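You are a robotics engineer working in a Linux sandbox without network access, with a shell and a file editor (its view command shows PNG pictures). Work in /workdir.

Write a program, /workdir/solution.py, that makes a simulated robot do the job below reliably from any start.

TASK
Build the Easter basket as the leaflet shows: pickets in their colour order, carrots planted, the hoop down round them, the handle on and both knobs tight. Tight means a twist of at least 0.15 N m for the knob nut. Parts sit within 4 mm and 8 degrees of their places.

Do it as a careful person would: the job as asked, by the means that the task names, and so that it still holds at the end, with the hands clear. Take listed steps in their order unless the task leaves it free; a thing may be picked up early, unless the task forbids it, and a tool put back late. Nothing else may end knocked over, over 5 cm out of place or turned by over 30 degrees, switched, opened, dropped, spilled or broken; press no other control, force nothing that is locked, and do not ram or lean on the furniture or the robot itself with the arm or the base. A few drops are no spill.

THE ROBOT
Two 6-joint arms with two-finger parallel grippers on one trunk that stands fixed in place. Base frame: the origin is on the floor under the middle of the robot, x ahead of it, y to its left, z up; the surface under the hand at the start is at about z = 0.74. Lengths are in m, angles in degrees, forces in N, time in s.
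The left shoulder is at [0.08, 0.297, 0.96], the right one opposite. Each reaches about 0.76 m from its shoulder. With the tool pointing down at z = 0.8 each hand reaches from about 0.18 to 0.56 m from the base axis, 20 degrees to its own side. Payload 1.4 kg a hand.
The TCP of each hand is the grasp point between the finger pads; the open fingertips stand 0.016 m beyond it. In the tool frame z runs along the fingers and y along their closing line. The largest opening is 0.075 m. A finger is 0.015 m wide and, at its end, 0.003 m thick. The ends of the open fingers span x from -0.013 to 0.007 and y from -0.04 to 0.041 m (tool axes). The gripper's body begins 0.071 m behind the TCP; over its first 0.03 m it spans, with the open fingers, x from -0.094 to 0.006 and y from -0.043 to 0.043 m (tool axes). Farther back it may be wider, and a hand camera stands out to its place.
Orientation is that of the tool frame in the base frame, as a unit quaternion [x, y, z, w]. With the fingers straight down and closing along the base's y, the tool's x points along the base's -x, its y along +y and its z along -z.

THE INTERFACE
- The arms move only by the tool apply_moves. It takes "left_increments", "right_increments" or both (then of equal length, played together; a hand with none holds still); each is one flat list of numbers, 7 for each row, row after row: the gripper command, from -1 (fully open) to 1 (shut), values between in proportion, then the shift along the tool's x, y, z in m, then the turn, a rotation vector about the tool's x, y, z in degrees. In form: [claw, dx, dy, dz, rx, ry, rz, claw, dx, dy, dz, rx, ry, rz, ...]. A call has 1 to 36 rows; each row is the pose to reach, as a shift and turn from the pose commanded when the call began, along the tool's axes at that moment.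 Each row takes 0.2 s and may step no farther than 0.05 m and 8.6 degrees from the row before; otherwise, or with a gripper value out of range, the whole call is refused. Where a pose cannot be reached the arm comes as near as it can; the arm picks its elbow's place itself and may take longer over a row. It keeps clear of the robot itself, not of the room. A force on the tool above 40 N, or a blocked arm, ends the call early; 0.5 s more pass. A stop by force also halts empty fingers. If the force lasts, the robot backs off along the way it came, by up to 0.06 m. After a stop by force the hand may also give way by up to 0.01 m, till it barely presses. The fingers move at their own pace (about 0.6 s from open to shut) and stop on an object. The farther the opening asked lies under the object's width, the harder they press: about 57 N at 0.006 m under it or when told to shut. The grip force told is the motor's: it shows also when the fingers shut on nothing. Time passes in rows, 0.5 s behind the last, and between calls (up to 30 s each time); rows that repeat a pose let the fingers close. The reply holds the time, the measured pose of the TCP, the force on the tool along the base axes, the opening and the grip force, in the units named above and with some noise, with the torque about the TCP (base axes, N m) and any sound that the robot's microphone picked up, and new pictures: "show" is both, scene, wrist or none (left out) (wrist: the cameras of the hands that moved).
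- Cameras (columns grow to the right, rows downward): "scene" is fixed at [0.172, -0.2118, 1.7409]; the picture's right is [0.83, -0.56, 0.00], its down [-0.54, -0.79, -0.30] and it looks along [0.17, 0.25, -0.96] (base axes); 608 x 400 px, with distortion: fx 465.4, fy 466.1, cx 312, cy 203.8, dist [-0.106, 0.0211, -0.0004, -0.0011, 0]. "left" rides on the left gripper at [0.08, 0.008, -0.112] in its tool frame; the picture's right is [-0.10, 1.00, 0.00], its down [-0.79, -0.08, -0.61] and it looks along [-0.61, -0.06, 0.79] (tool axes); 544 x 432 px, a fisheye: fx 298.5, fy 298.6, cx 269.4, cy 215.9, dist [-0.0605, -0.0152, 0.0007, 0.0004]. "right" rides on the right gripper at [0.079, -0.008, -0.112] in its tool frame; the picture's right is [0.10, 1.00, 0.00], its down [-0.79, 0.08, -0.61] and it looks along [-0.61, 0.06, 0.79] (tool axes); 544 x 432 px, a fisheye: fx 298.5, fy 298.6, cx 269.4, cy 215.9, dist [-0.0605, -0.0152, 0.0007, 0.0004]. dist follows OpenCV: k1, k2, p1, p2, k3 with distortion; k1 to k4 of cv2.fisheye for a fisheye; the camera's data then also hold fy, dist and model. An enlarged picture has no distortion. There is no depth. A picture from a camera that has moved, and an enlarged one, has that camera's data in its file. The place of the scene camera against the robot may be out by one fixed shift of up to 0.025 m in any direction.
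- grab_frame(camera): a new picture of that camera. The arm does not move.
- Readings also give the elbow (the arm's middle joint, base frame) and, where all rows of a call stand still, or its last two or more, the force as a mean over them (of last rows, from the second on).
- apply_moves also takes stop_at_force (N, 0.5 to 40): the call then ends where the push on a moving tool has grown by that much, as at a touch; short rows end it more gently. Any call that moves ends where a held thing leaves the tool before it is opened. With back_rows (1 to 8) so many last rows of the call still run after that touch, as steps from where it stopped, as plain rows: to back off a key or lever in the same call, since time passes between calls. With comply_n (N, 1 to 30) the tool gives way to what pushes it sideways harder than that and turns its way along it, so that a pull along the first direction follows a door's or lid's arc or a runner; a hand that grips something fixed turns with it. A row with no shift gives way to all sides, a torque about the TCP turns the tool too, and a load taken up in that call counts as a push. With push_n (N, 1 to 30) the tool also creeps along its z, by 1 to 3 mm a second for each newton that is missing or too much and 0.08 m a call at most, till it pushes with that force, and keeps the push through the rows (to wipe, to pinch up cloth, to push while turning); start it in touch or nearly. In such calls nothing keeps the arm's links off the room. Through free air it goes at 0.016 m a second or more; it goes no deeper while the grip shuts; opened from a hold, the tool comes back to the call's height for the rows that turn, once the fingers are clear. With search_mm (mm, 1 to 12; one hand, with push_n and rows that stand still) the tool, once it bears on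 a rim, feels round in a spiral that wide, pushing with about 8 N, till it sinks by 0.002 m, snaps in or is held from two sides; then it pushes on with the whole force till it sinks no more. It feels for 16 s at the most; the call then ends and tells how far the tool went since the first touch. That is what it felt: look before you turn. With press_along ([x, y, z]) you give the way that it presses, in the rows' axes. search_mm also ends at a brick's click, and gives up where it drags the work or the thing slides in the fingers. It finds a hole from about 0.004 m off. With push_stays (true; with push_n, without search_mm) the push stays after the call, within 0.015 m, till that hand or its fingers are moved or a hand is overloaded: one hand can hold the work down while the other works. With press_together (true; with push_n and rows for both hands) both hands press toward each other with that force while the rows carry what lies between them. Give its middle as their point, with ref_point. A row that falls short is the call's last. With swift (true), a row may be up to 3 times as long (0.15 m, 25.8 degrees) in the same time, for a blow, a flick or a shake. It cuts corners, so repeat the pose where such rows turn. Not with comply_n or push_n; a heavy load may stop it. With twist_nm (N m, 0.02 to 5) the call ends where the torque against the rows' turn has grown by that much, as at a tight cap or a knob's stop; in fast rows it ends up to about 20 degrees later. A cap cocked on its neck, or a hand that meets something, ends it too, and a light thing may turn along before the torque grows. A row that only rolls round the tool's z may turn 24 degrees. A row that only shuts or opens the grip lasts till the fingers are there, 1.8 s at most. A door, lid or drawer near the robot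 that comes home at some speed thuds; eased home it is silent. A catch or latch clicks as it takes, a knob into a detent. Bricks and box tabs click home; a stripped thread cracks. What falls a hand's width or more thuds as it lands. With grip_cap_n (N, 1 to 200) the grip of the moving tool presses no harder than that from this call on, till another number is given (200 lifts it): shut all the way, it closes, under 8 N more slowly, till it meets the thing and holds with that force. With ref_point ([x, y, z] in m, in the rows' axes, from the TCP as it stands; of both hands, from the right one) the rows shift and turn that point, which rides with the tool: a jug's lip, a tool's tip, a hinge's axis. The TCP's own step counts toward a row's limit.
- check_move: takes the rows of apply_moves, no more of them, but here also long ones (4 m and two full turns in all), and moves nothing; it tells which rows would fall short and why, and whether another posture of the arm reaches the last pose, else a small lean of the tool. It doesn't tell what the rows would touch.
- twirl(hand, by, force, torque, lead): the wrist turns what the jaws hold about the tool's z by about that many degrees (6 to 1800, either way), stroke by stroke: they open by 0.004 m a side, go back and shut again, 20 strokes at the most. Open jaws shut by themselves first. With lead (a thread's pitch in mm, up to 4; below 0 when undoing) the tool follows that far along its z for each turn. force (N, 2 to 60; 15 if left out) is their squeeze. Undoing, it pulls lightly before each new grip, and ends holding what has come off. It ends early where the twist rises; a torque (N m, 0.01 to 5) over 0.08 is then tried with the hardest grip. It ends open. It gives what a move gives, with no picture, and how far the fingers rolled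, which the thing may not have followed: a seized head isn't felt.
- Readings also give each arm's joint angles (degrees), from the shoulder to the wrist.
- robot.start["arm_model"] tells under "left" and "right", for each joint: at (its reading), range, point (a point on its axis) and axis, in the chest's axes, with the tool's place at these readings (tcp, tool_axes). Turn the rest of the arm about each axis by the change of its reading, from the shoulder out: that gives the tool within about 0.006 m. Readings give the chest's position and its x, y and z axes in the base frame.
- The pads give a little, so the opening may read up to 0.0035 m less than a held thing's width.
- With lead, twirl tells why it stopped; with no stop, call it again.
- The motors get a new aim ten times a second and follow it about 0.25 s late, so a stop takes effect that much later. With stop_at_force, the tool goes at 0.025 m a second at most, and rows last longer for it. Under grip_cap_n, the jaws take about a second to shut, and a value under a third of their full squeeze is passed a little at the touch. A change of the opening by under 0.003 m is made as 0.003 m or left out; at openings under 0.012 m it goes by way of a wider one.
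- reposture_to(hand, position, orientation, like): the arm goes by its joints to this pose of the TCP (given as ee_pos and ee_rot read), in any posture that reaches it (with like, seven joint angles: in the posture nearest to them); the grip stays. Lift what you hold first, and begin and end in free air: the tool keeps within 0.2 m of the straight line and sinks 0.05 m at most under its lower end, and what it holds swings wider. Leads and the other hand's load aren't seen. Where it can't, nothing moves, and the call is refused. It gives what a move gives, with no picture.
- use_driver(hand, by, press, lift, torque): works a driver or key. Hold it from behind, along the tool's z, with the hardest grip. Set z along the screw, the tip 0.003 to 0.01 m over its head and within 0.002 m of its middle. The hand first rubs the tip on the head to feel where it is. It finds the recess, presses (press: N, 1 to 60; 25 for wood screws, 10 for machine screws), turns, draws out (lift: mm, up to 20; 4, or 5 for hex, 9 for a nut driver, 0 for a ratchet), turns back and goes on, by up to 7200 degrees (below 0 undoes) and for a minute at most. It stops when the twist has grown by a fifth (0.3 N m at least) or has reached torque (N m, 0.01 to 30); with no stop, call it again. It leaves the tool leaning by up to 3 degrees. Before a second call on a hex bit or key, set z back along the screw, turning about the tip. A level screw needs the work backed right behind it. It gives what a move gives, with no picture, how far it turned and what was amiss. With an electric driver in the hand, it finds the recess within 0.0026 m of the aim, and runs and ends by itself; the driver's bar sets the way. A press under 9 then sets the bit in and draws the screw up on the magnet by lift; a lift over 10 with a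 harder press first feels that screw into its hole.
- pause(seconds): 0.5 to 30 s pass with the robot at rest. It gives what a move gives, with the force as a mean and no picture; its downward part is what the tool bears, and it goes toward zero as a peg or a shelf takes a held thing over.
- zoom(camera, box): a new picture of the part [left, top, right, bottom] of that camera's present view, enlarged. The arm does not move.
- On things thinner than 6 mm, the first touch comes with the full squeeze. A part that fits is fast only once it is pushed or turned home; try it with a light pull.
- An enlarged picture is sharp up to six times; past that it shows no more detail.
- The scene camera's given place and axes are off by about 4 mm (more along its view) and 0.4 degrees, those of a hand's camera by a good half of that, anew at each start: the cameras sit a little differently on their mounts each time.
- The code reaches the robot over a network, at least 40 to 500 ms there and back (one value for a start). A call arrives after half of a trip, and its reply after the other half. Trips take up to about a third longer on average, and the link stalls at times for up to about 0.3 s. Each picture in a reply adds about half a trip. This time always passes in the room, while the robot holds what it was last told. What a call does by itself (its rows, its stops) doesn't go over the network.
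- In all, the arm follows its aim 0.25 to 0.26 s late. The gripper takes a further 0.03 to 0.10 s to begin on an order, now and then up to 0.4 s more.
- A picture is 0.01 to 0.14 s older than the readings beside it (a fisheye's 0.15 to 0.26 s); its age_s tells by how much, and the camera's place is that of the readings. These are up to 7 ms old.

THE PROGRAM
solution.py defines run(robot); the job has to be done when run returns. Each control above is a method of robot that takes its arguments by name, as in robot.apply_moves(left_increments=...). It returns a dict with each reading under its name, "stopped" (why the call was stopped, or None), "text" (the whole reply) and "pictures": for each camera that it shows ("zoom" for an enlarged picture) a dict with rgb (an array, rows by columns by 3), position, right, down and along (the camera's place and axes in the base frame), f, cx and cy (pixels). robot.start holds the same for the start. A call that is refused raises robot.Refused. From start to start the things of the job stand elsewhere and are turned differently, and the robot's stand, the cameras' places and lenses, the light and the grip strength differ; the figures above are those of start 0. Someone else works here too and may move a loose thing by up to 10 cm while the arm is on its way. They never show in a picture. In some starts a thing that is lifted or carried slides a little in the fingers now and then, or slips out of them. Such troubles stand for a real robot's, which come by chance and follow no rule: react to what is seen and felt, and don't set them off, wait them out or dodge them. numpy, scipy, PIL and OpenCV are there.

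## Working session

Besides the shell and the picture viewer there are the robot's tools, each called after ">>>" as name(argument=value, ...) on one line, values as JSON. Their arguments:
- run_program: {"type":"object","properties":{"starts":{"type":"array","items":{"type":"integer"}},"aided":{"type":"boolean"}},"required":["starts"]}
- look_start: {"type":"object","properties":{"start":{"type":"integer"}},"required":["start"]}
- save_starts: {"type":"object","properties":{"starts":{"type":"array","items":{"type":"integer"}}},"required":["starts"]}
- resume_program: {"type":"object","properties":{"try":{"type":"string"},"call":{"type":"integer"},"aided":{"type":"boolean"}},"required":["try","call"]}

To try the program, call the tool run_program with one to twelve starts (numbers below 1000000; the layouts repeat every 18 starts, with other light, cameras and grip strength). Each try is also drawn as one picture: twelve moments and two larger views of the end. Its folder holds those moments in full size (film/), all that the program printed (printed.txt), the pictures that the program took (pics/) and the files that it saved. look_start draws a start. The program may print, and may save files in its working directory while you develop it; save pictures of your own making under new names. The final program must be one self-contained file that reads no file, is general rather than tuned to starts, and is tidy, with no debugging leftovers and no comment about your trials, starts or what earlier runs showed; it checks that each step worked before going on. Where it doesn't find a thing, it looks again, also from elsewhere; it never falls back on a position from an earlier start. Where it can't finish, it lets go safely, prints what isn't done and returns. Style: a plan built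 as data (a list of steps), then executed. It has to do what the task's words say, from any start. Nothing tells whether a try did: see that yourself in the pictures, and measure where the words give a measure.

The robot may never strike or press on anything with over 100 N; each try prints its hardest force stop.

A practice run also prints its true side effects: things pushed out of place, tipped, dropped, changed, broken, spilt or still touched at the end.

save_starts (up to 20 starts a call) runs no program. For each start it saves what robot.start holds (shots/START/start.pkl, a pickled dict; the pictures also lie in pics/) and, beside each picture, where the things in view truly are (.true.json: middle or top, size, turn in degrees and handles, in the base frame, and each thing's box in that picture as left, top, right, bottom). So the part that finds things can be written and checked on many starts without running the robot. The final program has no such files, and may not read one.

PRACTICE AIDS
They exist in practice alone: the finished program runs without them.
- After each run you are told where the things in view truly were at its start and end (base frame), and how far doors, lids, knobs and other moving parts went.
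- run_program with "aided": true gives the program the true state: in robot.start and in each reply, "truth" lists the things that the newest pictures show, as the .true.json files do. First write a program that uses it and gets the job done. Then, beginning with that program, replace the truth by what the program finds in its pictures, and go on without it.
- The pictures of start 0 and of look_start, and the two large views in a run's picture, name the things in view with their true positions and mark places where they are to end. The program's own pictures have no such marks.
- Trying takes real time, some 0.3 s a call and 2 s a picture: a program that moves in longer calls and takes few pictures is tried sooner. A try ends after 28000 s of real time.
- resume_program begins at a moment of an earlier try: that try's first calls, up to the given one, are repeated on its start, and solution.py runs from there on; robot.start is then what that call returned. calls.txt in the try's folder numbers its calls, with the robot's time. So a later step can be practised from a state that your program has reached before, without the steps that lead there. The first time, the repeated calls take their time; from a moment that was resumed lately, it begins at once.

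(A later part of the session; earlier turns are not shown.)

```bash
cd /workdir && cat src/c_sight.py
```

```text
# ---------------------------------------------------------------- pictures

# A paint is a stretch in (log red/green, log blue/green) against the table's, its spread, and a range of log brightness.
PAINTS = {
    "wood": ((0.21, -0.28), (0.30, -0.42), 0.04, (-0.6, 1.1)),
    "brass": ((0.16, -0.35), (0.28, -0.80), 0.07, (-0.9, 1.2)),
    "rack": ((0.22, -0.06), (0.40, -0.30), 0.04, (-1.4, 0.2)),
    "carrot": ((0.44, -0.16), (0.72, -0.70), 0.06, (-1.2, 0.9)),
    "green": ((-0.35, -0.40), (-0.62, -0.55), 0.13, (-1.4, 0.8)),
    "blue": ((-0.32, 0.26), (-0.48, 0.42), 0.09, (-0.9, 1.0)),
    "yellow": ((0.14, -0.75), (0.26, -1.35), 0.08, (-0.9, 1.0)),
    "pink": ((0.40, 0.22), (0.53, 0.12), 0.065, (-0.9, 1.0)),
    "lilac": ((0.20, 0.42), (0.29, 0.31), 0.06, (-0.9, 1.0)),
    "white": ((0.01, 0.01), (0.09, -0.08), 0.035, (-0.2, 2.0)),
    "finger": ((0.0, 0.06), (0.12, -0.08), 0.07, (-2.5, -0.3)),
}
DIRECTIONS = 12


def tones(rgb):
    light = np.log(rgb + 6.0)
    return np.stack([light[..., 0] - light[..., 1], light[..., 2] - light[..., 1], light.mean(-1)], -1)


def misfit(tone, paint, shade=0.0):
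    """How many spreads a tone lies from a paint; shade admits faces that are that much darker."""
    (u, v), (u1, v1), spread, (dark, bright) = PAINTS[paint]
    x, y, light = tone[..., 0] - u, tone[..., 1] - v, tone[..., 2]
    part = np.clip((x * (u1 - u) + y * (v1 - v)) / ((u1 - u) ** 2 + (v1 - v) ** 2), 0, 1)
    light = np.maximum(dark - shade - light, 0) + np.maximum(light - bright, 0)
    return np.sqrt(((x - part * (u1 - u)) ** 2 + (y - part * (v1 - v)) ** 2) / spread ** 2 + (light / 0.1) ** 2)


def sampled(image, pixels):
    flat = pixels.astype(np.float32).reshape(-1, pixels.shape[-2], 2)
    out = cv2.remap(image, flat, None, cv2.INTER_LINEAR, borderMode=cv2.BORDER_REPLICATE)
    return out.reshape(pixels.shape[:-1] + image.shape[2:])


class Lens:
    def __init__(self, picture):
        self.focal = np.array([picture["f"], picture.get("fy", picture["f"])], float)
        self.centre = np.array([picture["cx"], picture["cy"]], float)
        self.model, self.dist = picture.get("model"), picture.get("dist")
        self.size = np.array(picture["rgb"].shape[1::-1])
        u, _, v = np.linalg.svd(np.array([picture["right"], picture["down"], picture["along"]]).T)
        self.told = pose(u @ v, picture["position"])

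    def project(self, points):
        x, y, z, k = points[..., 0], points[..., 1], points[..., 2], self.dist
        if self.model == "fisheye":
            r = np.hypot(x, y) + 1e-12
            angle = np.minimum(np.arctan2(r, z), 1.3)
            a2 = angle * angle
            scale = angle * (1 + a2 * (k[0] + a2 * (k[1] + a2 * (k[2] + a2 * k[3])))) / r
            u, v = x * scale, y * scale
        else:
            u, v = x / np.maximum(z, 1e-3), y / np.maximum(z, 1e-3)
            if self.model:
                r2 = np.minimum(u * u + v * v, 2.0)
                scale = 1 + r2 * (k[0] + r2 * (k[1] + r2 * k[4]))
                u, v = (u * scale + 2 * k[2] * u * v + k[3] * (r2 + 2 * u * u),
                        v * scale + k[2] * (r2 + 2 * v * v) + 2 * k[3] * u * v)
        return np.stack([u, v], -1) * self.focal + self.centre

    def shows(self, points, border=3):
        pixels = self.project(points)
        inside = ((pixels > border) & (pixels < self.size - 1 - border)).all(-1)
        return inside & (points[..., 2] > 0.53 * np.linalg.norm(points, axis=-1))


class View(Lens):
    def __init__(self, camera, picture, balance):
        super().__init__(picture)
        self.camera, self.balance = camera, balance
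        self.rgb = cv2.GaussianBlur(picture["rgb"].astype(np.float32), (0, 0), 0.7)
        self.tone = (tones(self.rgb) - balance).astype(np.float32)
        self._painted, self._borders = {}, {}

    def painted(self, paint):
        if paint not in self._painted:
            mask = 1 / (1 + (misfit(self.tone, paint) / 2.2) ** 6)
            if paint == "white":
                light = cv2.GaussianBlur(self.tone[..., 2], (0, 0), 1.0)
                size = int(self.focal[0] * (0.06 if self.camera == "scene" else 0.3))
                around = cv2.morphologyEx(light, cv2.MORPH_OPEN, np.ones((size, size), np.uint8))
                mask = mask * np.clip((light - np.maximum(around, -0.15) - 0.14) / 0.16, 0, 1)
            self._painted[paint] = mask.astype(np.float32)
        return self._painted[paint]

    def borders(self, paint, reach):
        """For each direction, how near a pixel is to a border of that paint facing that way (half size)."""
        if (paint, reach) not in self._borders:
            smooth = cv2.GaussianBlur(self.painted(paint), (0, 0), 1.0)
            dx, dy = (cv2.Sobel(smooth, cv2.CV_32F, *d, scale=-1 / 8) for d in ((1, 0), (0, 1)))
            strength = np.hypot(dx, dy) + 1e-6
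            disc = cv2.getStructuringElement(cv2.MORPH_ELLIPSE, (reach // 2 * 2 + 1,) * 2)
            maps = []
            for a in np.arange(DIRECTIONS) * 2 * np.pi / DIRECTIONS:
                facing = np.clip(((dx * float(np.cos(a)) + dy * float(np.sin(a))) / strength - 0.75) * 6, 0, 1)
                edge = cv2.dilate(np.minimum(strength * 7, 1) * facing, np.ones((2, 2), np.uint8))[::2, ::2]
                edge = cv2.GaussianBlur(cv2.dilate(edge, disc), (0, 0), 0.3 + reach / 4)
                maps.append(np.pad(edge, 1))
            self._borders[paint, reach] = np.array(maps)
        return self._borders[paint, reach]


def table_tone(picture):
    """The commonest greyish tone on the work area."""
    lens = Lens(picture)
    grid = np.stack(np.meshgrid(np.arange(0.25, 0.6, 0.012), np.arange(-0.3, 0.25, 0.012), [TABLE]), -1)
    points = carry(inverse(lens.told), grid.reshape(-1, 3))
    image = cv2.GaussianBlur(picture["rgb"].astype(np.float32), (0, 0), 1.0)
    found = tones(sampled(image, lens.project(points[lens.shows(points)])))
    found = found[(found[:, 2] > np.log(62)) & (abs(found[:, :2] - (0, -0.04)) < 0.17).all(1)]
    if len(found) < 30:
        return np.array([0.0, -0.04, 4.65])
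    near = np.linalg.norm((found[:, None] - found) / (0.03, 0.03, 0.15), axis=-1) < 1
    return found[near[near.sum(1).argmax()]].mean(0)


# ---------------------------------------------------------------- fitting shapes to pictures

class Outline:
    """The samples of a shape's outline that a view should show, with the shape at `place` in its axes.

    `others` may hide it: each is a shape, its pose, and whether that is given in the first shape's axes.
    """

    def __init__(self, view, shape, place, others, limit, margin=1.5 * MM):
        index, outward = shape.outline(inverse(place)[:3, 3])
        points = carry(place, shape.point[index])
        keep = view.shows(points)
        self.whole = len(index)
        for k, (other, at, rides) in enumerate([(shape, place, False), *others]):
            at = place @ at if rides else at
            keep[keep] = self._free(shape, index[keep], points[keep], other, at, margin if k else None)
        self.count = int(keep.sum())
        chosen = np.flatnonzero(keep)
        if self.count > limit:
            chosen = chosen[np.sort(np.random.default_rng(0).permutation(self.count)[:limit])]
        index, outward = index[chosen], outward[chosen]
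        self.point, self.paint, self.rim = shape.point[index], shape.paint[index], shape.rim[index]
        self.owner, self.face = shape.owner[index], shape.face[index]
        self.pixel = view.project(carry(place, self.point))
        along = unit(view.project(carry(place, self.point + 0.1 * MM * shape.tangent[index])) - self.pixel)
        normal = along[:, ::-1] * (1, -1)
        out = view.project(carry(place, self.point + 0.1 * MM * outward)) - self.pixel
        self.normal = normal * np.sign((normal * out).sum(1))[:, None]
        self.scale = np.linalg.norm(out, axis=1) / (0.1 * MM)
        moved = [view.project(carry(nudged(place, step), self.point)) - self.pixel for step in np.eye(6) * 1e-5]
        self.slope = (np.stack(moved, -1) * self.normal[..., None]).sum(1) / 1e-5

    @staticmethod
    def _free(shape, index, points, other, at, margin):
        """Not behind the other shape, nor in front of the same paint."""
        back = inverse(at)
        eye, rays = back[:3, 3], points @ back[:3, :3].T
        length = np.linalg.norm(rays, axis=1)
        free = np.ones(len(index), bool)
        for k, solid in enumerate(other.solids):
            to = solid.middle - eye
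            near = np.flatnonzero(to @ to - (rays @ to / length) ** 2 < (solid.radius + 6 * MM) ** 2)
            if margin is None:
                near = near[shape.owner[index[near]] != k]
            if len(near):
                enter, leave = solid.crossing(eye, rays[near], 0.3 * MM if margin is None else margin)
                hides = (enter < 1 - (1 * MM + 2 * (margin or 0)) / length[near]) & (enter > 0)
                blends = (shape.paint[index[near]] == solid.paint) & ~shape.rim[index[near]] & (leave > 1)
                free[near[(enter < leave) & (hides | blends)]] = False
        return free

    def doubt(self, spread):
        return np.sqrt(np.maximum((self.slope @ spread * self.slope).sum(1), 1e-9))

    def candidates(self, view, reach):
        """Along each sample's normal: where colour steps lie (pixels), and how well each suits its paint."""
        steps = np.arange(-reach - 3, reach + 4)
        lines = self.pixel[:, None] + self.normal[:, None] * steps[:, None]
        side = (self.normal[:, ::-1] * (1, -1))[:, None]
        colour = np.mean([sampled(view.rgb, lines + k * side) for k in (-1.5, 0, 1.5)], axis=0)
        change = colour[:, 2:] - colour[:, :-2]
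        change = np.sqrt(((change - 0.5 * change.mean(-1, keepdims=True)) ** 2).sum(-1))
        before, here, after = change[:, 1:-3], change[:, 2:-2], change[:, 3:-1]
        offset = steps[3:-3] + 0.5 * (before - after) / np.minimum(before - 2 * here + after, -1e-6)
        tone = tones(colour) - view.balance
        inner, outer = tone[:, :-6], tone[:, 6:]
        contrast = np.linalg.norm((inner - outer) * (1.5, 1.5, 1), axis=-1)
        score = ((here >= before) & (here > after)) * np.clip((contrast - 0.05) / 0.15, 0, 1)
        score = score * np.clip(here / (change.max(1, keepdims=True) * 0.25 + 2.5), 0, 1)
        for paint in set(self.paint):
            rows = self.paint == paint
            better = misfit(outer[rows], paint) - misfit(inner[rows], paint)
            brighter = (inner[rows, :, 2] - outer[rows, :, 2]) * (5 * self.rim[rows, None] - 2 * (paint == "finger"))
            suits = np.clip(0.5 + np.clip(better / 2, -1, 1.5) + np.clip(brighter, -0.5, 0.7), 0.03, 1)
            score[rows] *= suits / (1 + (misfit(inner[rows], paint, 0.6) / 3.5) ** 4)
        return np.where(score > 0, offset, 0), score


class Fit:
    """A shape's pose in a camera's axes, and what the picture alone tells of a further nudge."""

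    def __init__(self, place, information=None, pull=None, share=0.0, count=0, seen=0.0):
        self.place, self.information, self.pull = place, information, pull
        self.share, self.count, self.seen = share, count, seen

    def surprise(self, expected, spread, looser):
        """How much less the picture disagrees with the expected pose once that is doubted more (chi squared)."""
        pull = self.pull - self.information @ gap(self.place, expected)
        tight, loose = (pull @ c @ np.linalg.solve(self.information @ c + np.eye(6), pull) for c in (spread, spread + looser))
        return loose - tight


def search(view, shape, guess, spread, others, rng):
    """Coarse poses of a shape whose place is too unsure for its edges to be followed."""
    outline = Outline(view, shape, guess, others, 120)
    if outline.count < 8:
        return [guess]
    doubt = np.percentile(outline.doubt(spread), 75)
    if doubt < 3:
        return [guess]
    values, axes = np.linalg.eigh(spread)
    root = axes * np.sqrt(np.maximum(values, 0))
    bins = np.round(np.arctan2(outline.normal[:, 1], outline.normal[:, 0]) / (2 * np.pi) * DIRECTIONS)
    bins = bins.astype(int) % DIRECTIONS
    draws, width = rng.normal(size=(1500, 6)) * 1.2, 0.35
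    for reach in [r for r in (16, 8, 4) if r < doubt * 0.7] + [2, 2]:
        steps = draws @ root.T
        points = Rotation.from_rotvec(steps[:, 3:]).as_matrix() @ outline.point.T + steps[:, :3, None]
        cell = np.rint(view.project(carry(guess, points.transpose(0, 2, 1))) / 2).astype(int) + 1
        score = -0.004 * (draws ** 2).sum(1)
        for paint in set(outline.paint):
            maps, rows = view.borders(paint, reach), outline.paint == paint
            u, v = (np.clip(cell[:, rows, k], 0, maps.shape[2 - k] - 1) for k in (0, 1))
            score += maps[bins[rows], v, u].sum(1) / len(bins)
        best = draws[np.argsort(-score)[:25]]
        width = min(width, 0.7 * reach / doubt)
        noise = rng.normal(size=(700, 6)) * width * rng.choice((0.5, 1, 2.5), (700, 1))
        draws = np.vstack([best, best[rng.integers(0, 25, 700)] + noise])
    starts = [best[0]]
    for draw in best[1:]:
        if len(starts) < 2 and np.abs(outline.slope @ root @ (draw - starts[0])).mean() > 4:
            starts.append(draw)
    return [nudged(guess, root @ draw) for draw in starts]


def follow(view, shape, start, guess, spread, others):
    """Pull the shape's outline onto the picture's edges."""
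    place, prior = start, np.linalg.inv(spread + np.eye(6) * 1e-12)
    for reach, widths in ((12, (5, 4, 3, 2.5)), (7, (2.5, 2, 1.5)), (4, (1.5, 1.2, 1, 1))):
        outline = Outline(view, shape, place, others, 450)
        if outline.count < 8:
            return Fit(place, count=outline.count)
        offset, score = outline.candidates(view, reach)
        variance = (0.5 ** 2 + (0.12 * MM * outline.scale) ** 2) * max(1, len(score) / 60)
        home, step = gap(place, guess), np.zeros(6)
        for width in widths:
            width = np.hypot(width, 0.12 * MM * outline.scale)[:, None]
            like = score * np.exp(-0.5 * ((offset - (outline.slope @ step)[:, None]) / width) ** 2)
            weight = like / (like.sum(1, keepdims=True) + 0.15) / variance[:, None]
            information = outline.slope.T * weight.sum(1) @ outline.slope
            pull = outline.slope.T @ (weight * offset).sum(1)
            step = np.linalg.solve(information + prior, pull + prior @ home)
        place = nudged(place, step)
    plain = np.where((outline.paint == "white") & ~outline.rim, 0.3, 1)
    fit = Fit(place, information, pull - information @ step, np.minimum(like.max(1) * 1.5, 1) @ plain / plain.sum(),
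              outline.count, outline.count / outline.whole)
    fit.outline, fit.like = outline, like
    return fit


def track(view, shape, guess, spread, others=()):
    starts = search(view, shape, guess, spread, others, np.random.default_rng(1))
    return max((follow(view, shape, s, guess, spread, others) for s in starts), key=lambda fit: fit.share)


# ---------------------------------------------------------------- searching the table

GRID = 4 * MM
AREA = np.stack(np.meshgrid(np.arange(0.12, 0.78, GRID), np.arange(-0.52, 0.46, GRID), indexing="ij"), -1)


def cell_of(points):
    """The indices into AREA of these points."""
    index = np.rint((points[..., :2] - AREA[0, 0]) / GRID).astype(int)
    return tuple(np.clip(index[..., k], 0, AREA.shape[k] - 1) for k in (0, 1))


def stencil(kind, rest):
    """Points on a resting thing's paint and points just round it, with the weight of each."""
    rng, skin = np.random.default_rng(0), kind.shape.skin
    on = carry(rest, skin[np.min([s.distance(skin) for s in kind.shape.solids if s.paint == kind.paint], 0) < 0.1 * MM])
    round_it = rng.uniform(on.min(0) - 12 * MM, on.max(0) + 12 * MM, (1500, 3))
    round_it[:, 2] = np.median(on[:, 2])
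    apart = cKDTree(on[:, :2]).query(round_it[:, :2])[0]
    on, round_it = rng.permutation(on)[:70], round_it[(apart > 7 * MM) & (apart < 12 * MM)][:50]
    return np.vstack([on, round_it]), np.r_[np.full(len(on), 1 / len(on)), np.full(len(round_it), -1 / len(round_it))]


def likely_poses(view, camera, kind, rests, allowed, count=4):
    """Where in the allowed part of AREA the paint in a view best suits a thing that lies in one of these ways."""
    mask, back, margin = cv2.GaussianBlur(view.painted(kind.paint), (0, 0), 1.2), inverse(camera), 32

    @functools.lru_cache(maxsize=None)
    def layer(level):
        points = carry(back, np.dstack([AREA, np.full(allowed.shape, TABLE + level * GRID)]))
        return np.pad(sampled(mask, view.project(points)) * view.shows(points), margin)

    best, poses, which = np.zeros(allowed.shape, np.float32), [], np.zeros(allowed.shape, int)
    for rest in rests:
        points, weights = stencil(kind, rest)
        period = 360 / len(kind.variants) if abs(rest[2, 2]) > 0.999 else 360
        for yaw in np.arange(0, period, 6 * MM / np.linalg.norm(points[:, :2], axis=1).max() / DEG):
            score = np.zeros_like(best)
            for (i, j, level), weight in zip(np.rint(carry(about("z", yaw), points) / GRID).astype(int), weights):
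                score += float(weight) * layer(level)[margin + i:, margin + j:][:best.shape[0], :best.shape[1]]
            which[score > best], best = len(poses), np.maximum(best, score)
            poses.append(about("z", yaw) @ rest)
    best, found = best * allowed, []
    while len(found) < count and best.max() > 0.3:
        peak = np.unravel_index(best.argmax(), best.shape)
        found.append(shift(*AREA[peak], TABLE) @ poses[which[peak]])
        best[np.linalg.norm(AREA - AREA[peak], axis=-1) < 20 * MM] = 0
    return found
```

```bash
cd /workdir && cat src/d_arm.py src/e_belief.py
```

```text
# ---------------------------------------------------------------- the arms' geometry

SHOULDER_AT = {"left": np.array([0.06, 0.3, 0.96]), "right": np.array([0.06, -0.3, 0.96])}
UPPER_ARM, FOREARM, FOREARM_BEND = 0.264, np.hypot(0.245, 0.06), np.arctan2(0.245, 0.06) / DEG
WRIST_LINK, HAND_LENGTH, CRANK = 0.074, 0.1663, 0.044
JOINT_LOW = np.array([-140, -88, -180, -88, -88, -118])
JOINT_HIGH = np.array([140, 118, 175, 88, 88, 118])


def links(hand, q):
    """The frames of the six joints and of the tool, at joint angles q (degrees)."""
    steps = (pose(None, SHOULDER_AT[hand]) @ about("z", q[0]), shift(0.02) @ about("y", q[1]),
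             shift(z=UPPER_ARM) @ about("y", q[2] - 90), shift(0.245, 0, 0.06) @ about("y", q[3] - 90),
             shift(z=-WRIST_LINK) @ about("x", q[4]), about("z", q[5]), shift(-CRANK, 0, -HAND_LENGTH) @ DOWN)
    return list(itertools.accumulate(steps, np.matmul))


def tool_at(hand, q):
    return links(hand, q)[-1]


def joints_for(hand, tools):
    """Joint angles for one tool pose or a stack of them; too far a pose gives an overstretched elbow."""
    x, y, z, p = (tools[..., :3, k] for k in range(4))
    wrist = p - HAND_LENGTH * z - CRANK * x - SHOULDER_AT[hand]
    swing = np.arctan2(wrist[..., 1], wrist[..., 0])
    out = np.stack([np.cos(swing), np.sin(swing), 0 * swing], -1)
    side = np.stack([-np.sin(swing), np.cos(swing), 0 * swing], -1)
    pitch = np.arctan2(-(z * out).sum(-1), -z[..., 2])
    r = np.hypot(wrist[..., 0], wrist[..., 1]) - 0.02 + WRIST_LINK * np.sin(pitch)
    h = wrist[..., 2] + WRIST_LINK * np.cos(pitch)
    cosine = (r * r + h * h - UPPER_ARM ** 2 - FOREARM ** 2) / (2 * UPPER_ARM * FOREARM)
    bend = np.arccos(np.clip(cosine, -1, 1))
    shoulder = np.arctan2(r, h) - np.arctan2(FOREARM * np.sin(bend), UPPER_ARM + FOREARM * np.cos(bend))
    elbow = bend + (90 - FOREARM_BEND) * DEG
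    q = [swing, shoulder, elbow - np.maximum(cosine - 1, 0), pitch + np.pi - shoulder - elbow,
         np.arcsin(np.clip((z * side).sum(-1), -1, 1)), np.arctan2(-(x * side).sum(-1), (y * side).sum(-1))]
    return np.stack(q, -1) / DEG


def slack_of(q):
    """Degrees left to the nearest joint limit; toward the stretched elbow, 2 mm of reach count as a degree."""
    bend = (q[..., 2] - 90 + FOREARM_BEND) * DEG
    stretch = np.where(bend > 0, 1 - np.cos(bend), bend) * UPPER_ARM * FOREARM / (UPPER_ARM + FOREARM)
    return np.minimum(np.minimum(q - JOINT_LOW, JOINT_HIGH - q).min(-1), stretch / (2 * MM) - 0.6)


# ---------------------------------------------------------------- what is believed

def doubt(millimetres, degrees):
    """The covariance of a nudge, from its spreads along and about the three axes."""
    return np.diag(np.r_[np.broadcast_to(millimetres, 3) * MM, np.broadcast_to(degrees, 3) * DEG] ** 2)


def seen_from(a):
    """Turns a nudge of a frame into the nudge of the frame that rides on it at a."""
    back, (x, y, z) = a[:3, :3].T, a[:3, 3]
    return np.block([[back, back @ np.array([[0, z, -y], [-z, 0, x], [y, -x, 0]])], [np.zeros((3, 3)), back]])


def doubt_at(a, millimetres, degrees):
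    """The same doubt of a frame, for the frame that rides on it at a."""
    return seen_from(a) @ doubt(millimetres, degrees) @ seen_from(a).T


class Belief:
    """One Kalman filter over the errors of the arms, the cameras and all things."""

    def __init__(self):
        self.cover, self.members = np.zeros((0, 0)), []

    def enrol(self, member, cover):
        start = len(self.cover)
        self.cover = block_diag(self.cover, cover)
        self.members.append(member)
        return slice(start, len(self.cover))

    def relation(self, a, b):
        """The pose of b in a (None: the room), and how it hangs on the errors."""
        if a is None:
            return b.pose(), b.slope()
        place = inverse(a.pose()) @ b.pose()
        return place, b.slope() - seen_from(place) @ a.slope()

    def expect(self, a, b):
        place, slope = self.relation(a, b)
        return place, slope @ self.cover @ slope.T

    def learn(self, a, b, place, information, pull=np.zeros(6)):
        """Take in that b is at `place` in a."""
        total = np.zeros(len(self.cover))
        for _ in range(3):
            now, slope = self.relation(a, b)
            shared = self.cover @ slope.T
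            gain = shared @ np.linalg.inv(information @ slope @ shared + np.eye(6))
            step = gain @ (information @ (gap(now, place) + slope @ total) + pull) - total
            total += step
            for member in self.members:
                member.correct(step[member.block])
        self.cover = self.cover - gain @ information @ shared.T
        self.cover = (self.cover + self.cover.T) / 2


class Node:
    """A frame that is believed to be at `at` in its parent."""

    def __init__(self, belief, at, cover, parent=None):
        self.belief, self.at, self.parent = belief, at, parent
        self.block = belief.enrol(self, cover)

    def pose(self):
        return self.parent.pose() @ self.at if self.parent else self.at

    def slope(self):
        slope = seen_from(self.at) @ self.parent.slope() if self.parent else np.zeros((6, len(self.belief.cover)))
        slope[:, self.block] += np.eye(6)
        return slope

    def correct(self, step):
        self.at = nudged(self.at, step)

    def loosen(self, cover):
        self.belief.cover[self.block, self.block] += cover

    def put(self, parent, at, cover):
        self.parent, self.at = parent, at
        self.belief.cover[self.block] = self.belief.cover[:, self.block] = 0
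        self.loosen(cover)

    def pass_to(self, parent):
        """Ride on another parent from now on, without moving."""
        at, slope = self.belief.relation(parent, self)
        change = np.eye(len(self.belief.cover))
        change[self.block] = slope
        self.belief.cover = change @ self.belief.cover @ change.T
        self.parent, self.at = parent, at

    def rides_on(self, other):
        return self.parent is not None and (self.parent is other or self.parent.rides_on(other))


class Thing(Node):
    def __init__(self, belief, kind):
        super().__init__(belief, np.eye(4), np.zeros((6, 6)))
        self.kind, self.name, self.shape = kind, kind.name, kind.shape
        self.found, self.seat = False, None

    def put(self, parent, at, cover):
        super().put(parent, at, cover)
        self.seat = None

    def loosen(self, cover):
        free = np.r_[np.ones(5), not self.kind.round]
        super().loosen(cover * free * free[:, None])

    def middle(self):
        return carry(self.pose(), self.shape.middle)

    def corners(self):
        return carry(self.pose(), self.shape.corners)

    def depth(self):
        """How far (mm) it must be lifted to be out of its seat."""
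        return max(self.seat.levels, default=0) - self.seat.miss(self)[1] if self.seat else 0.0

    def unrest(self):
        """How it may have moved unnoticed: in the fingers, in its seat, or on the table."""
        if isinstance(self.parent, Arm):
            return doubt_at(self.at, (4, 0.5, 4), (1.5, 7, 1.5))
        if self.parent:
            return doubt((0.6, 0.6, 3), 3)
        return doubt_at(pose(self.at[:3, :3]), (6, 6, 0), (0, 0, 5))


class Arm:
    """Where the tool truly is, given the motors' readings: a model whose errors the pictures teach."""

    SPREADS = {"offset": np.array([1.5, 1.2, 1.5, 2.5, 2.5, 1.5]), "scale": np.full(6, 0.012),
               "sag": np.array([0, 0.1, 0.3, 0.5, 0.2, 0]), "backlash": np.full(6, 0.04),
               "footing": np.r_[np.array([6, 4, 3]) * MM, np.array([0.35, 0.35, 0]) * DEG],
               "lean": np.array([0.5, 1.2, 0.3, 0.4, 1.0, 0.2]) * DEG,
               "hand": np.r_[np.full(3, 0.5 * MM), np.array([0.2, 0.2, 0.8]) * DEG],
               "slack": np.r_[np.full(3, 0.45 * MM), np.full(3, 0.13 * DEG)]}
    BACKLASH = np.array([0.16, 0.08, 0.04, 0.03, 0.07, 0.04])
    MIDDLE = np.array([0, 30, 75, 60, 0, 0])
    WEIGHTS = ((1, (0, 0, 0.13), 14), (2, (0.12, 0, 0.05), 10), (3, (0, 0, -0.05), 4.5), (4, (0, 0, 0), 4), (5, (0, 0, -0.07), 7))

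    def __init__(self, belief, name, q):
        self.belief, self.name, self.parent = belief, name, None
        self.q, self.play = q, np.zeros(6)
        self.spread = np.array(list(self.SPREADS.values()))
        self.error = np.zeros(self.spread.size)
        self.block = belief.enrol(self, np.eye(self.spread.size))
        self._pose = self._slope = None

    def weight_on_joints(self, q):
        frames, torque = links(self.name, q), np.zeros(6)
        for link, point, weight in self.WEIGHTS:
            place = carry(frames[link], point)
            for j in range(1, min(link, 4) + 1):
                lever, axis = place - frames[j][:3, 3], frames[j][:3, 0 if j == 4 else 1]
                torque[j] += weight * (lever[0] * axis[1] - lever[1] * axis[0])
        return torque

    def truly(self, q, play, error=None, load=None):
        error = self.error if error is None else error
        load = self.weight_on_joints(q) if load is None else load
        offset, scale, sag, backlash, footing, lean, hand, slack = error.reshape(-1, 6) * self.spread
        frames = links(self.name, q + offset + scale * (q - self.MIDDLE) + sag * load - (self.BACKLASH + backlash) * play)
        tool = frames[-1]
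        tool[:3, :3] = turn(frames[0][:3, :3] @ lean[:3] + lean[3:]) @ tool[:3, :3]
        foot = shift(*SHOULDER_AT[self.name])
        return nudged(nudged(foot, footing) @ inverse(foot) @ tool, hand + slack)

    def reading_for(self, target, play=np.zeros(6)):
        """The joint readings at which the tool is truly at the target."""
        told = target
        for _ in range(4):
            q = joints_for(self.name, told)
            told = tool_at(self.name, q) @ inverse(self.truly(q, play)) @ target
        return joints_for(self.name, told)

    def pose(self):
        if self._pose is None:
            self._pose = self.truly(self.q, self.play)
        return self._pose

    def slope(self):
        if self._slope is None:
            load = self.weight_on_joints(self.q)
            self._slope = np.array([gap(self.pose(), self.truly(self.q, self.play, self.error + step, load)) / 1e-3
                                    for step in np.eye(len(self.error)) * 1e-3]).T
        slope = np.zeros((6, len(self.belief.cover)))
        slope[:, self.block] = self._slope
        return slope

    def correct(self, step):
        self.error, self._pose = self.error + step, None

    def rides_on(self, other):
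        return False

    def moved_to(self, q):
        change = q - self.q
        kept = np.exp(-np.linalg.norm(change) / 12 - min(np.linalg.norm(change), 0.5) / 10)
        slack = slice(self.block.stop - 6, self.block.stop)
        self.belief.cover[slack] *= kept
        self.belief.cover[:, slack] *= kept
        self.belief.cover[slack, slack] += np.eye(6) * (1 - kept ** 2)
        self.error[-6:] *= kept
        self.q, self.play = q, np.clip(self.play + change / 0.15, -1, 1)
        self._pose = self._slope = None
```

```bash
cd /workdir && cat src/f_hand.py src/g_cell.py
```

```text
# ---------------------------------------------------------------- moving

class Trouble(Exception):
    """A step did not go as meant; it may be tried again."""


def told_pose(reply, hand):
    return pose(Rotation.from_quat(reply[hand + "_ee_rot"]).as_matrix(), reply[hand + "_ee_pos"])


class Hand(Arm):
    """An arm with its gripper, led so that the friction of its joints is made up for."""

    FRICTION = np.array([0.27, 0.75, 0.45, 0.55, 0.48, 0.4])

    def __init__(self, cell, name, reply):
        super().__init__(cell.belief, name, joints_for(name, told_pose(reply, name)))
        self.cell, self.aim, self.opening = cell, told_pose(reply, name), 75.0
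        self.lead = np.array([-self.FRICTION, self.FRICTION]) + (0, -0.05, -0.15, 0, 0, 0)
        self.side = 1 if name == "left" else -1
        self.grasp = None
        self.read(reply)

    def read(self, reply):
        self.moved_to(joints_for(self.name, told_pose(reply, self.name)))
        self.width, self.squeeze = reply[self.name + "_width"] / MM, reply[self.name + "_grip_force"]
        self.force, self.moment = np.array(reply[self.name + "_force"]), np.array(reply[self.name + "_moment"])

    def held(self):
        return next((t for t in self.cell.things if t.parent is self), None)

    def body(self, opening=None):
        parts = [(hand_shape(round(self.width if opening is None else opening)), np.eye(4))]
        return Body(parts + [(t.shape, inverse(self.pose()) @ t.pose()) for t in self.cell.things if t.rides_on(self)])

    def slack(self, tools):
        """Degrees left to the nearest joint limit at these true poses."""
        offset, footing = self.error.reshape(-1, 6)[[0, 4]] * self.spread[[0, 4]]
        return slack_of(joints_for(self.name, shift(*-footing[:3]) @ tools) - offset)

    def room(self, body, tool, cloud, enough=30 * MM, floor=TABLE):
        """How far the hand at that pose, and the end of its forearm, stay from the cloud and the table."""
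        frames = links(self.name, joints_for(self.name, tool))
        forearm = np.linspace(frames[3][:3, 3], frames[2][:3, 3], 6)[:3]
        near = cloud[cloud[:, 2] > forearm[:, 2].min() - 40 * MM - enough]
        apart = np.linalg.norm(near[:, None] - forearm, axis=-1).min(initial=1.0)
        return min(body.clearance(tool, cloud, enough, floor), apart - 40 * MM)

    def aims(self, path):
        """The commands that bring the joints through these readings, and the way each joint goes last."""
        rest, way, aims = self.q.copy(), np.zeros(6), []
        for q in path:
            moves = abs(q - rest) > 0.025
            way, rest = np.where(moves, np.sign(q - rest), way), np.where(moves, q, rest)
            aims.append(tool_at(self.name, rest + self.lead.mean(0) + way * (self.lead[1] - self.lead[0]) / 2))
        return aims, way

    def send(self, aims, opening=None, **options):
        """Command these poses, one row each."""
        todo, self.opening = list(aims), self.opening if opening is None else opening
        while todo:
            rows, last = [], np.zeros(6)
            while todo and len(rows) < 36 * 7 and np.linalg.norm(last[3:]) < 130 * DEG:
                step = gap(self.aim, todo[0])
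                size = max(np.linalg.norm((step - last)[:3]) / 0.048, np.linalg.norm((step - last)[3:]) / (8.3 * DEG), 1)
                last = last + (step - last) / size
                todo = todo[size == 1:]
                rows += [1 - self.opening / 37.5, *last[:3], *last[3:] / DEG]
            reply = self.cell.call("apply_moves", **{self.name + "_increments": [float(v) for v in rows]}, **options)
            self.aim = nudged(self.aim, last)
            behind = np.linalg.norm(gap(self.aim, tool_at(self.name, self.q)).reshape(2, 3), axis=1)
            if reply["stopped"] or "short" in reply["text"] or (behind > (30 * MM, 8 * DEG)).any():
                self.begin_anew()
                raise Trouble(f"the {self.name} arm stopped: {reply['stopped'] or 'it fell short'}")

    def begin_anew(self):
        """Make the present pose the commanded one."""
        self.aim = tool_at(self.name, self.q)
        turned = Rotation.from_matrix(self.aim[:3, :3]).as_quat()
        try:
            self.cell.call("reposture_to", hand=self.name, position=self.aim[:3, 3].tolist(), orientation=turned.tolist())
        except Trouble:
            pass

    def follow(self, path, opening=None, free=False, **options):
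        """Go through these joint readings; in free air, learn from what is missing at the end."""
        if slack_of(np.array(path)).min() < min(-2, slack_of(self.q) - 0.5):
            raise Trouble("out of reach")
        (aims, way), moved = self.aims(path), abs(path[-1] - self.q) > 0.5
        self.send(aims, opening, **options)
        if free:
            self.lead += np.clip(path[-1] - self.q, -0.4, 0.4) * moved * np.where([way < 0, way > 0], 0.3, 0.1)

    def line(self, target, stride):
        """Joint readings along a straight line to a true pose, that far apart."""
        start = self.pose()
        step = gap(start, target)
        n = int(max(np.linalg.norm(step[:3]), np.linalg.norm(step[3:]) * 0.15) / stride) + 1
        play = np.clip(self.play + (self.reading_for(target, self.play) - self.q) / 0.15, -1, 1)
        return [self.reading_for(blend(start, target, k / n), play) for k in range(1, n + 1)]

    def glide(self, target, stride=6 * MM, free=False, **options):
        self.follow(self.line(target, stride), free=free, **options)

    def grip(self, opening, **options):
        self.send([self.aim], opening, **options)

    def ease(self):
        """Stop pressing on whatever is touched."""
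        self.follow([self.q])

    def raised(self, tool, height):
        """That much higher, with the fingers swung outward or inward as far as the reach asks."""
        out = unit((tool[:3, 3] - SHOULDER_AT[self.name]) * (1, 1, 0))
        tools = np.array([pose(turn(np.cross(out, (0, 0, a * DEG))) @ tool[:3, :3], tool[:3, 3] + (0, 0, height))
                          for a in sorted(range(-30, 70, 2), key=abs)])
        slack = self.slack(tools)
        return tools[np.argmax(slack >= min(3, slack.max()))]

    def detours(self, target):
        """Lists of poses by which the hand might get to the target, the plainest first."""
        start, rng = self.pose(), np.random.default_rng(0)
        ends = sorted((start[2, 3], target[2, 3]))
        yield [target]
        for top in (ends[0] + 0.03, ends[0] + 0.06, *(ends[1] + np.array([0.02, 0.04, 0.07, 0.1, 0.13, 0.16, 0.2]))):
            up, down = ([self.raised(end, h) for h in np.linspace(0, top - end[2, 3], int((top - end[2, 3]) / 0.03) + 2)[1:]]
                        if top > end[2, 3] else [] for end in (start, target))
            yield up + down[::-1] + [target]
        for _ in range(150):
            up, down = ([self.raised(shift(*aside * part) @ end, rise * part) for part in (0.3, 1)]
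                        for end, aside, rise in zip((start, target), rng.normal(size=(2, 2)) * 0.04, rng.uniform(0.03, 0.2, 2)))
            yield up + down[::-1] + [target]

    def route(self, target, opening=None):
        """Joint readings, one to a row, of a way to the target that keeps clear of everything."""
        body, cloud = self.body(max(self.width, opening or 0)), self.cell.cloud(self)
        ends = [(end[:3, 3], self.room(body, end, cloud)) for end in (self.pose(), target)]
        swing = max(0.12, np.linalg.norm(body.corners[body.corners[:, 2] > -0.05], axis=1).max())

        def rows(vias):
            path, here = [], self.q
            for via in vias:
                there, part = self.reading_for(via), 0.0
                if slack_of(there) < -1.5:
                    return None
                sweep = np.linalg.norm(gap(tool_at(self.name, here), tool_at(self.name, there)).reshape(2, 3), axis=1) @ (1, swing)
                while part < 1:
                    tool = self.truly(here + (there - here) * part, self.play)
                    room = self.room(body, tool, cloud, 50 * MM)
                    if room < min(14 * MM, *(min(0.7 * c, c) - MM + 0.15 * np.linalg.norm(tool[:3, 3] - p) for p, c in ends)):
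                        return None
                    part = min(1, part + min(max(0.8 * room, 6 * MM) / (sweep + 1e-6), 7 / (abs(there - here).max() + 1e-6)))
                    path.append(here + (there - here) * part)
                here = there
            return path

        path = next(filter(None, map(rows, self.detours(target))), None)
        if path is None:
            raise Trouble("no free way")
        return path

    def travel(self, target, opening=None):
        path = self.route(target, opening)
        self.follow(path + path[-1:], opening, free=True)

    def park(self):
        rest = shift(0.25, 0.45 * self.side, 1.0) @ grasp_frame(30 * self.side)
        if np.linalg.norm(gap(self.pose(), rest)[:3]) > 0.05:
            self.travel(rest)


# ---------------------------------------------------------------- looking

class Cell:
    """The robot, its cameras and the things before it."""

    def __init__(self, robot):
        self.robot, self.belief, self.things, self.kinds = robot, Belief(), [], kinds()
        self.hands = {name: Hand(self, name, robot.start) for name in HANDS}
        self.lenses = {name: Lens(picture) for name, picture in robot.start["pictures"].items()}
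        self.balance = {name: table_tone(picture) for name, picture in robot.start["pictures"].items()}
        self.mounts = {name: inverse(told_pose(robot.start, name)) @ self.lenses[name].told for name in HANDS}
        self.cameras = {name: Node(self.belief, self.mounts[name], doubt(2.2, 0.25), self.hands[name]) for name in HANDS}
        self.cameras["scene"] = Node(self.belief, self.lenses["scene"].told, doubt(15, 0.5))
        self.trunk, self.backdrop = self.add("trunk"), self.add("backdrop")
        self.trunk.found, self.ground = True, np.zeros((0, 2))

    def add(self, kind):
        self.things.append(Thing(self.belief, self.kinds[kind]))
        return self.things[-1]

    def call(self, method, **arguments):
        try:
            reply = getattr(self.robot, method)(**arguments)
        except self.robot.Refused as refusal:
            raise Trouble(f"{method} was refused: {refusal}") from None
        for name, hand in self.hands.items():
            if name + "_force" in reply:
                hand.read(reply)
        return reply

    def cloud(self, hand, without=None):
        """Surface points of all that stands in this hand's way, less a thing and what rides on it."""
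        parts = [carry(t.pose(), t.shape.skin) for t in self.things
                 if t.found and not t.rides_on(hand) and t is not without and not t.rides_on(without)]
        parts += [carry(other.pose(), hand_shape(round(other.width)).skin) for other in self.hands.values() if other is not hand]
        return np.vstack(parts)

    def note_ground(self, *things):
        """Where a part of the kit has stood is free table; the leaflet stands behind all of that."""
        self.ground = np.vstack([self.ground] + [t.corners()[:, :2] for t in things])
        self.backdrop.at, self.backdrop.found = shift(self.ground[:, 0].max() + 18 * MM, 0, TABLE), True

    def view(self, camera, points=None):
        """A new picture, enlarged on these points of the room if any are given."""
        if points is None:
            picture = self.call("grab_frame", camera=camera)["pictures"][camera]
        else:
            lens = self.lenses[camera]
            pixels = lens.project(carry(inverse(self.cameras[camera].pose()), points))
            half = np.clip(np.ptp(pixels, axis=0).max() / 2 + 10, 46, 150)
            middle = np.clip((pixels.min(0) + pixels.max(0)) / 2, half, lens.size - half)
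            picture = self.call("zoom", camera=camera, box=[int(v) for v in (*middle - half, *middle + half)])["pictures"]["zoom"]
        view = View(camera, picture, self.balance[camera])
        if camera in self.hands:
            self.hands[camera].moved_to(joints_for(camera, view.told @ inverse(self.mounts[camera])))
        return view

    def screens(self, camera, node):
        """The things that may hide a node from a camera at that pose."""
        return [(t.shape, inverse(node.pose() if t.rides_on(node) else camera) @ t.pose(), t.rides_on(node))
                for t in self.things if (t.found or t.rides_on(node)) and t not in (node, self.backdrop)]

    def fit(self, view, node, shape, spread):
        camera = self.cameras[view.camera].pose()
        hands = [(hand_shape(round(h.width)), inverse(camera) @ h.pose(), False) for h in self.hands.values() if h is not node]
        return track(view, shape, inverse(camera) @ node.pose(), spread + doubt(0.15, 0.1), self.screens(camera, node) + hands)

    def accept(self, view, node, fit):
        soften = np.linalg.inv(np.eye(6) + fit.information @ doubt(0.08, 0.06))
        self.belief.learn(self.cameras[view.camera], node, fit.place, soften @ fit.information, soften @ fit.pull)

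    def measure(self, view, thing):
        """Learn a thing's pose from a view. False if it is not about where it is believed, None if it is out of sight."""
        expected, spread = self.belief.expect(self.cameras[view.camera], thing)
        fit = self.fit(view, thing, thing.shape, spread)
        if fit.count < 15 or fit.seen < 0.1 or np.trace(spread[:3, :3]) > (thing.shape.size / 2) ** 2:
            return None
        if fit.share < 0.85:
            wider = self.fit(view, thing, thing.shape, spread + thing.unrest())
            fit = wider if wider.share > fit.share + 0.06 and wider.count > 0.6 * fit.count else fit
        if fit.share < 0.68:
            return False
        if fit.surprise(expected, spread + doubt(0.15, 0.1), thing.unrest()) > 14:
            thing.loosen(thing.unrest())
        self.accept(view, thing, fit)
        return True

    def measure_fingers(self, view):
        hand = self.hands[view.camera]
        fit = self.fit(view, hand, hand_shape(round(hand.width)), self.belief.expect(self.cameras[view.camera], hand)[1])
        if fit.share > 0.7:
            self.accept(view, hand, fit)

    def overlaps(self, thing):
        """Whether the thing is believed to be where another one is."""
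        body = Body([(thing.shape, np.eye(4))])
        others = [carry(t.pose(), t.shape.skin) for t in self.things
                  if t.found and t not in (thing, self.backdrop, self.trunk, thing.parent) and not t.rides_on(thing)]
        twins = [t for t in self.things if t.found and t is not thing and t.kind is thing.kind]
        return (any(np.linalg.norm(t.middle() - thing.middle()) < 12 * MM for t in twins)
                or bool(others) and body.clearance(thing.pose(), np.vstack(others), floor=0) < -6 * MM)

    def spot(self, view, thing, allowed, rests):
        """Look for a thing all over a view."""
        camera, best, before = self.cameras[view.camera], (0.74, None, None), thing.pose()
        for guess in likely_poses(view, camera.pose(), thing.kind, rests, allowed):
            guess = max(guess @ thing.kind.variants, key=lambda turned: (turned * before)[:3, :3].sum())
            thing.put(None, guess, np.zeros((6, 6)))
            fit = self.fit(view, thing, thing.shape, doubt_at(pose(guess[:3, :3]), (4, 4, 6), (1.5, 1.5, 4)))
            merit = fit.share * min(1, 0.5 + fit.seen)
            if fit.count >= 25 and merit > best[0] and not self.overlaps(thing):
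                best = merit, guess, fit
        _, guess, fit = best
        if fit is not None:
            thing.put(None, guess, doubt_at(pose(guess[:3, :3]), (60, 60, 0.2), (0.05, 0.05, 30)))
            thing.found = fit.surprise(*self.belief.expect(camera, thing), doubt(100, 30)) < 30
        if thing.found:
            self.accept(view, thing, fit)
        else:
            thing.put(None, before, np.zeros((6, 6)))
        return thing.found
```

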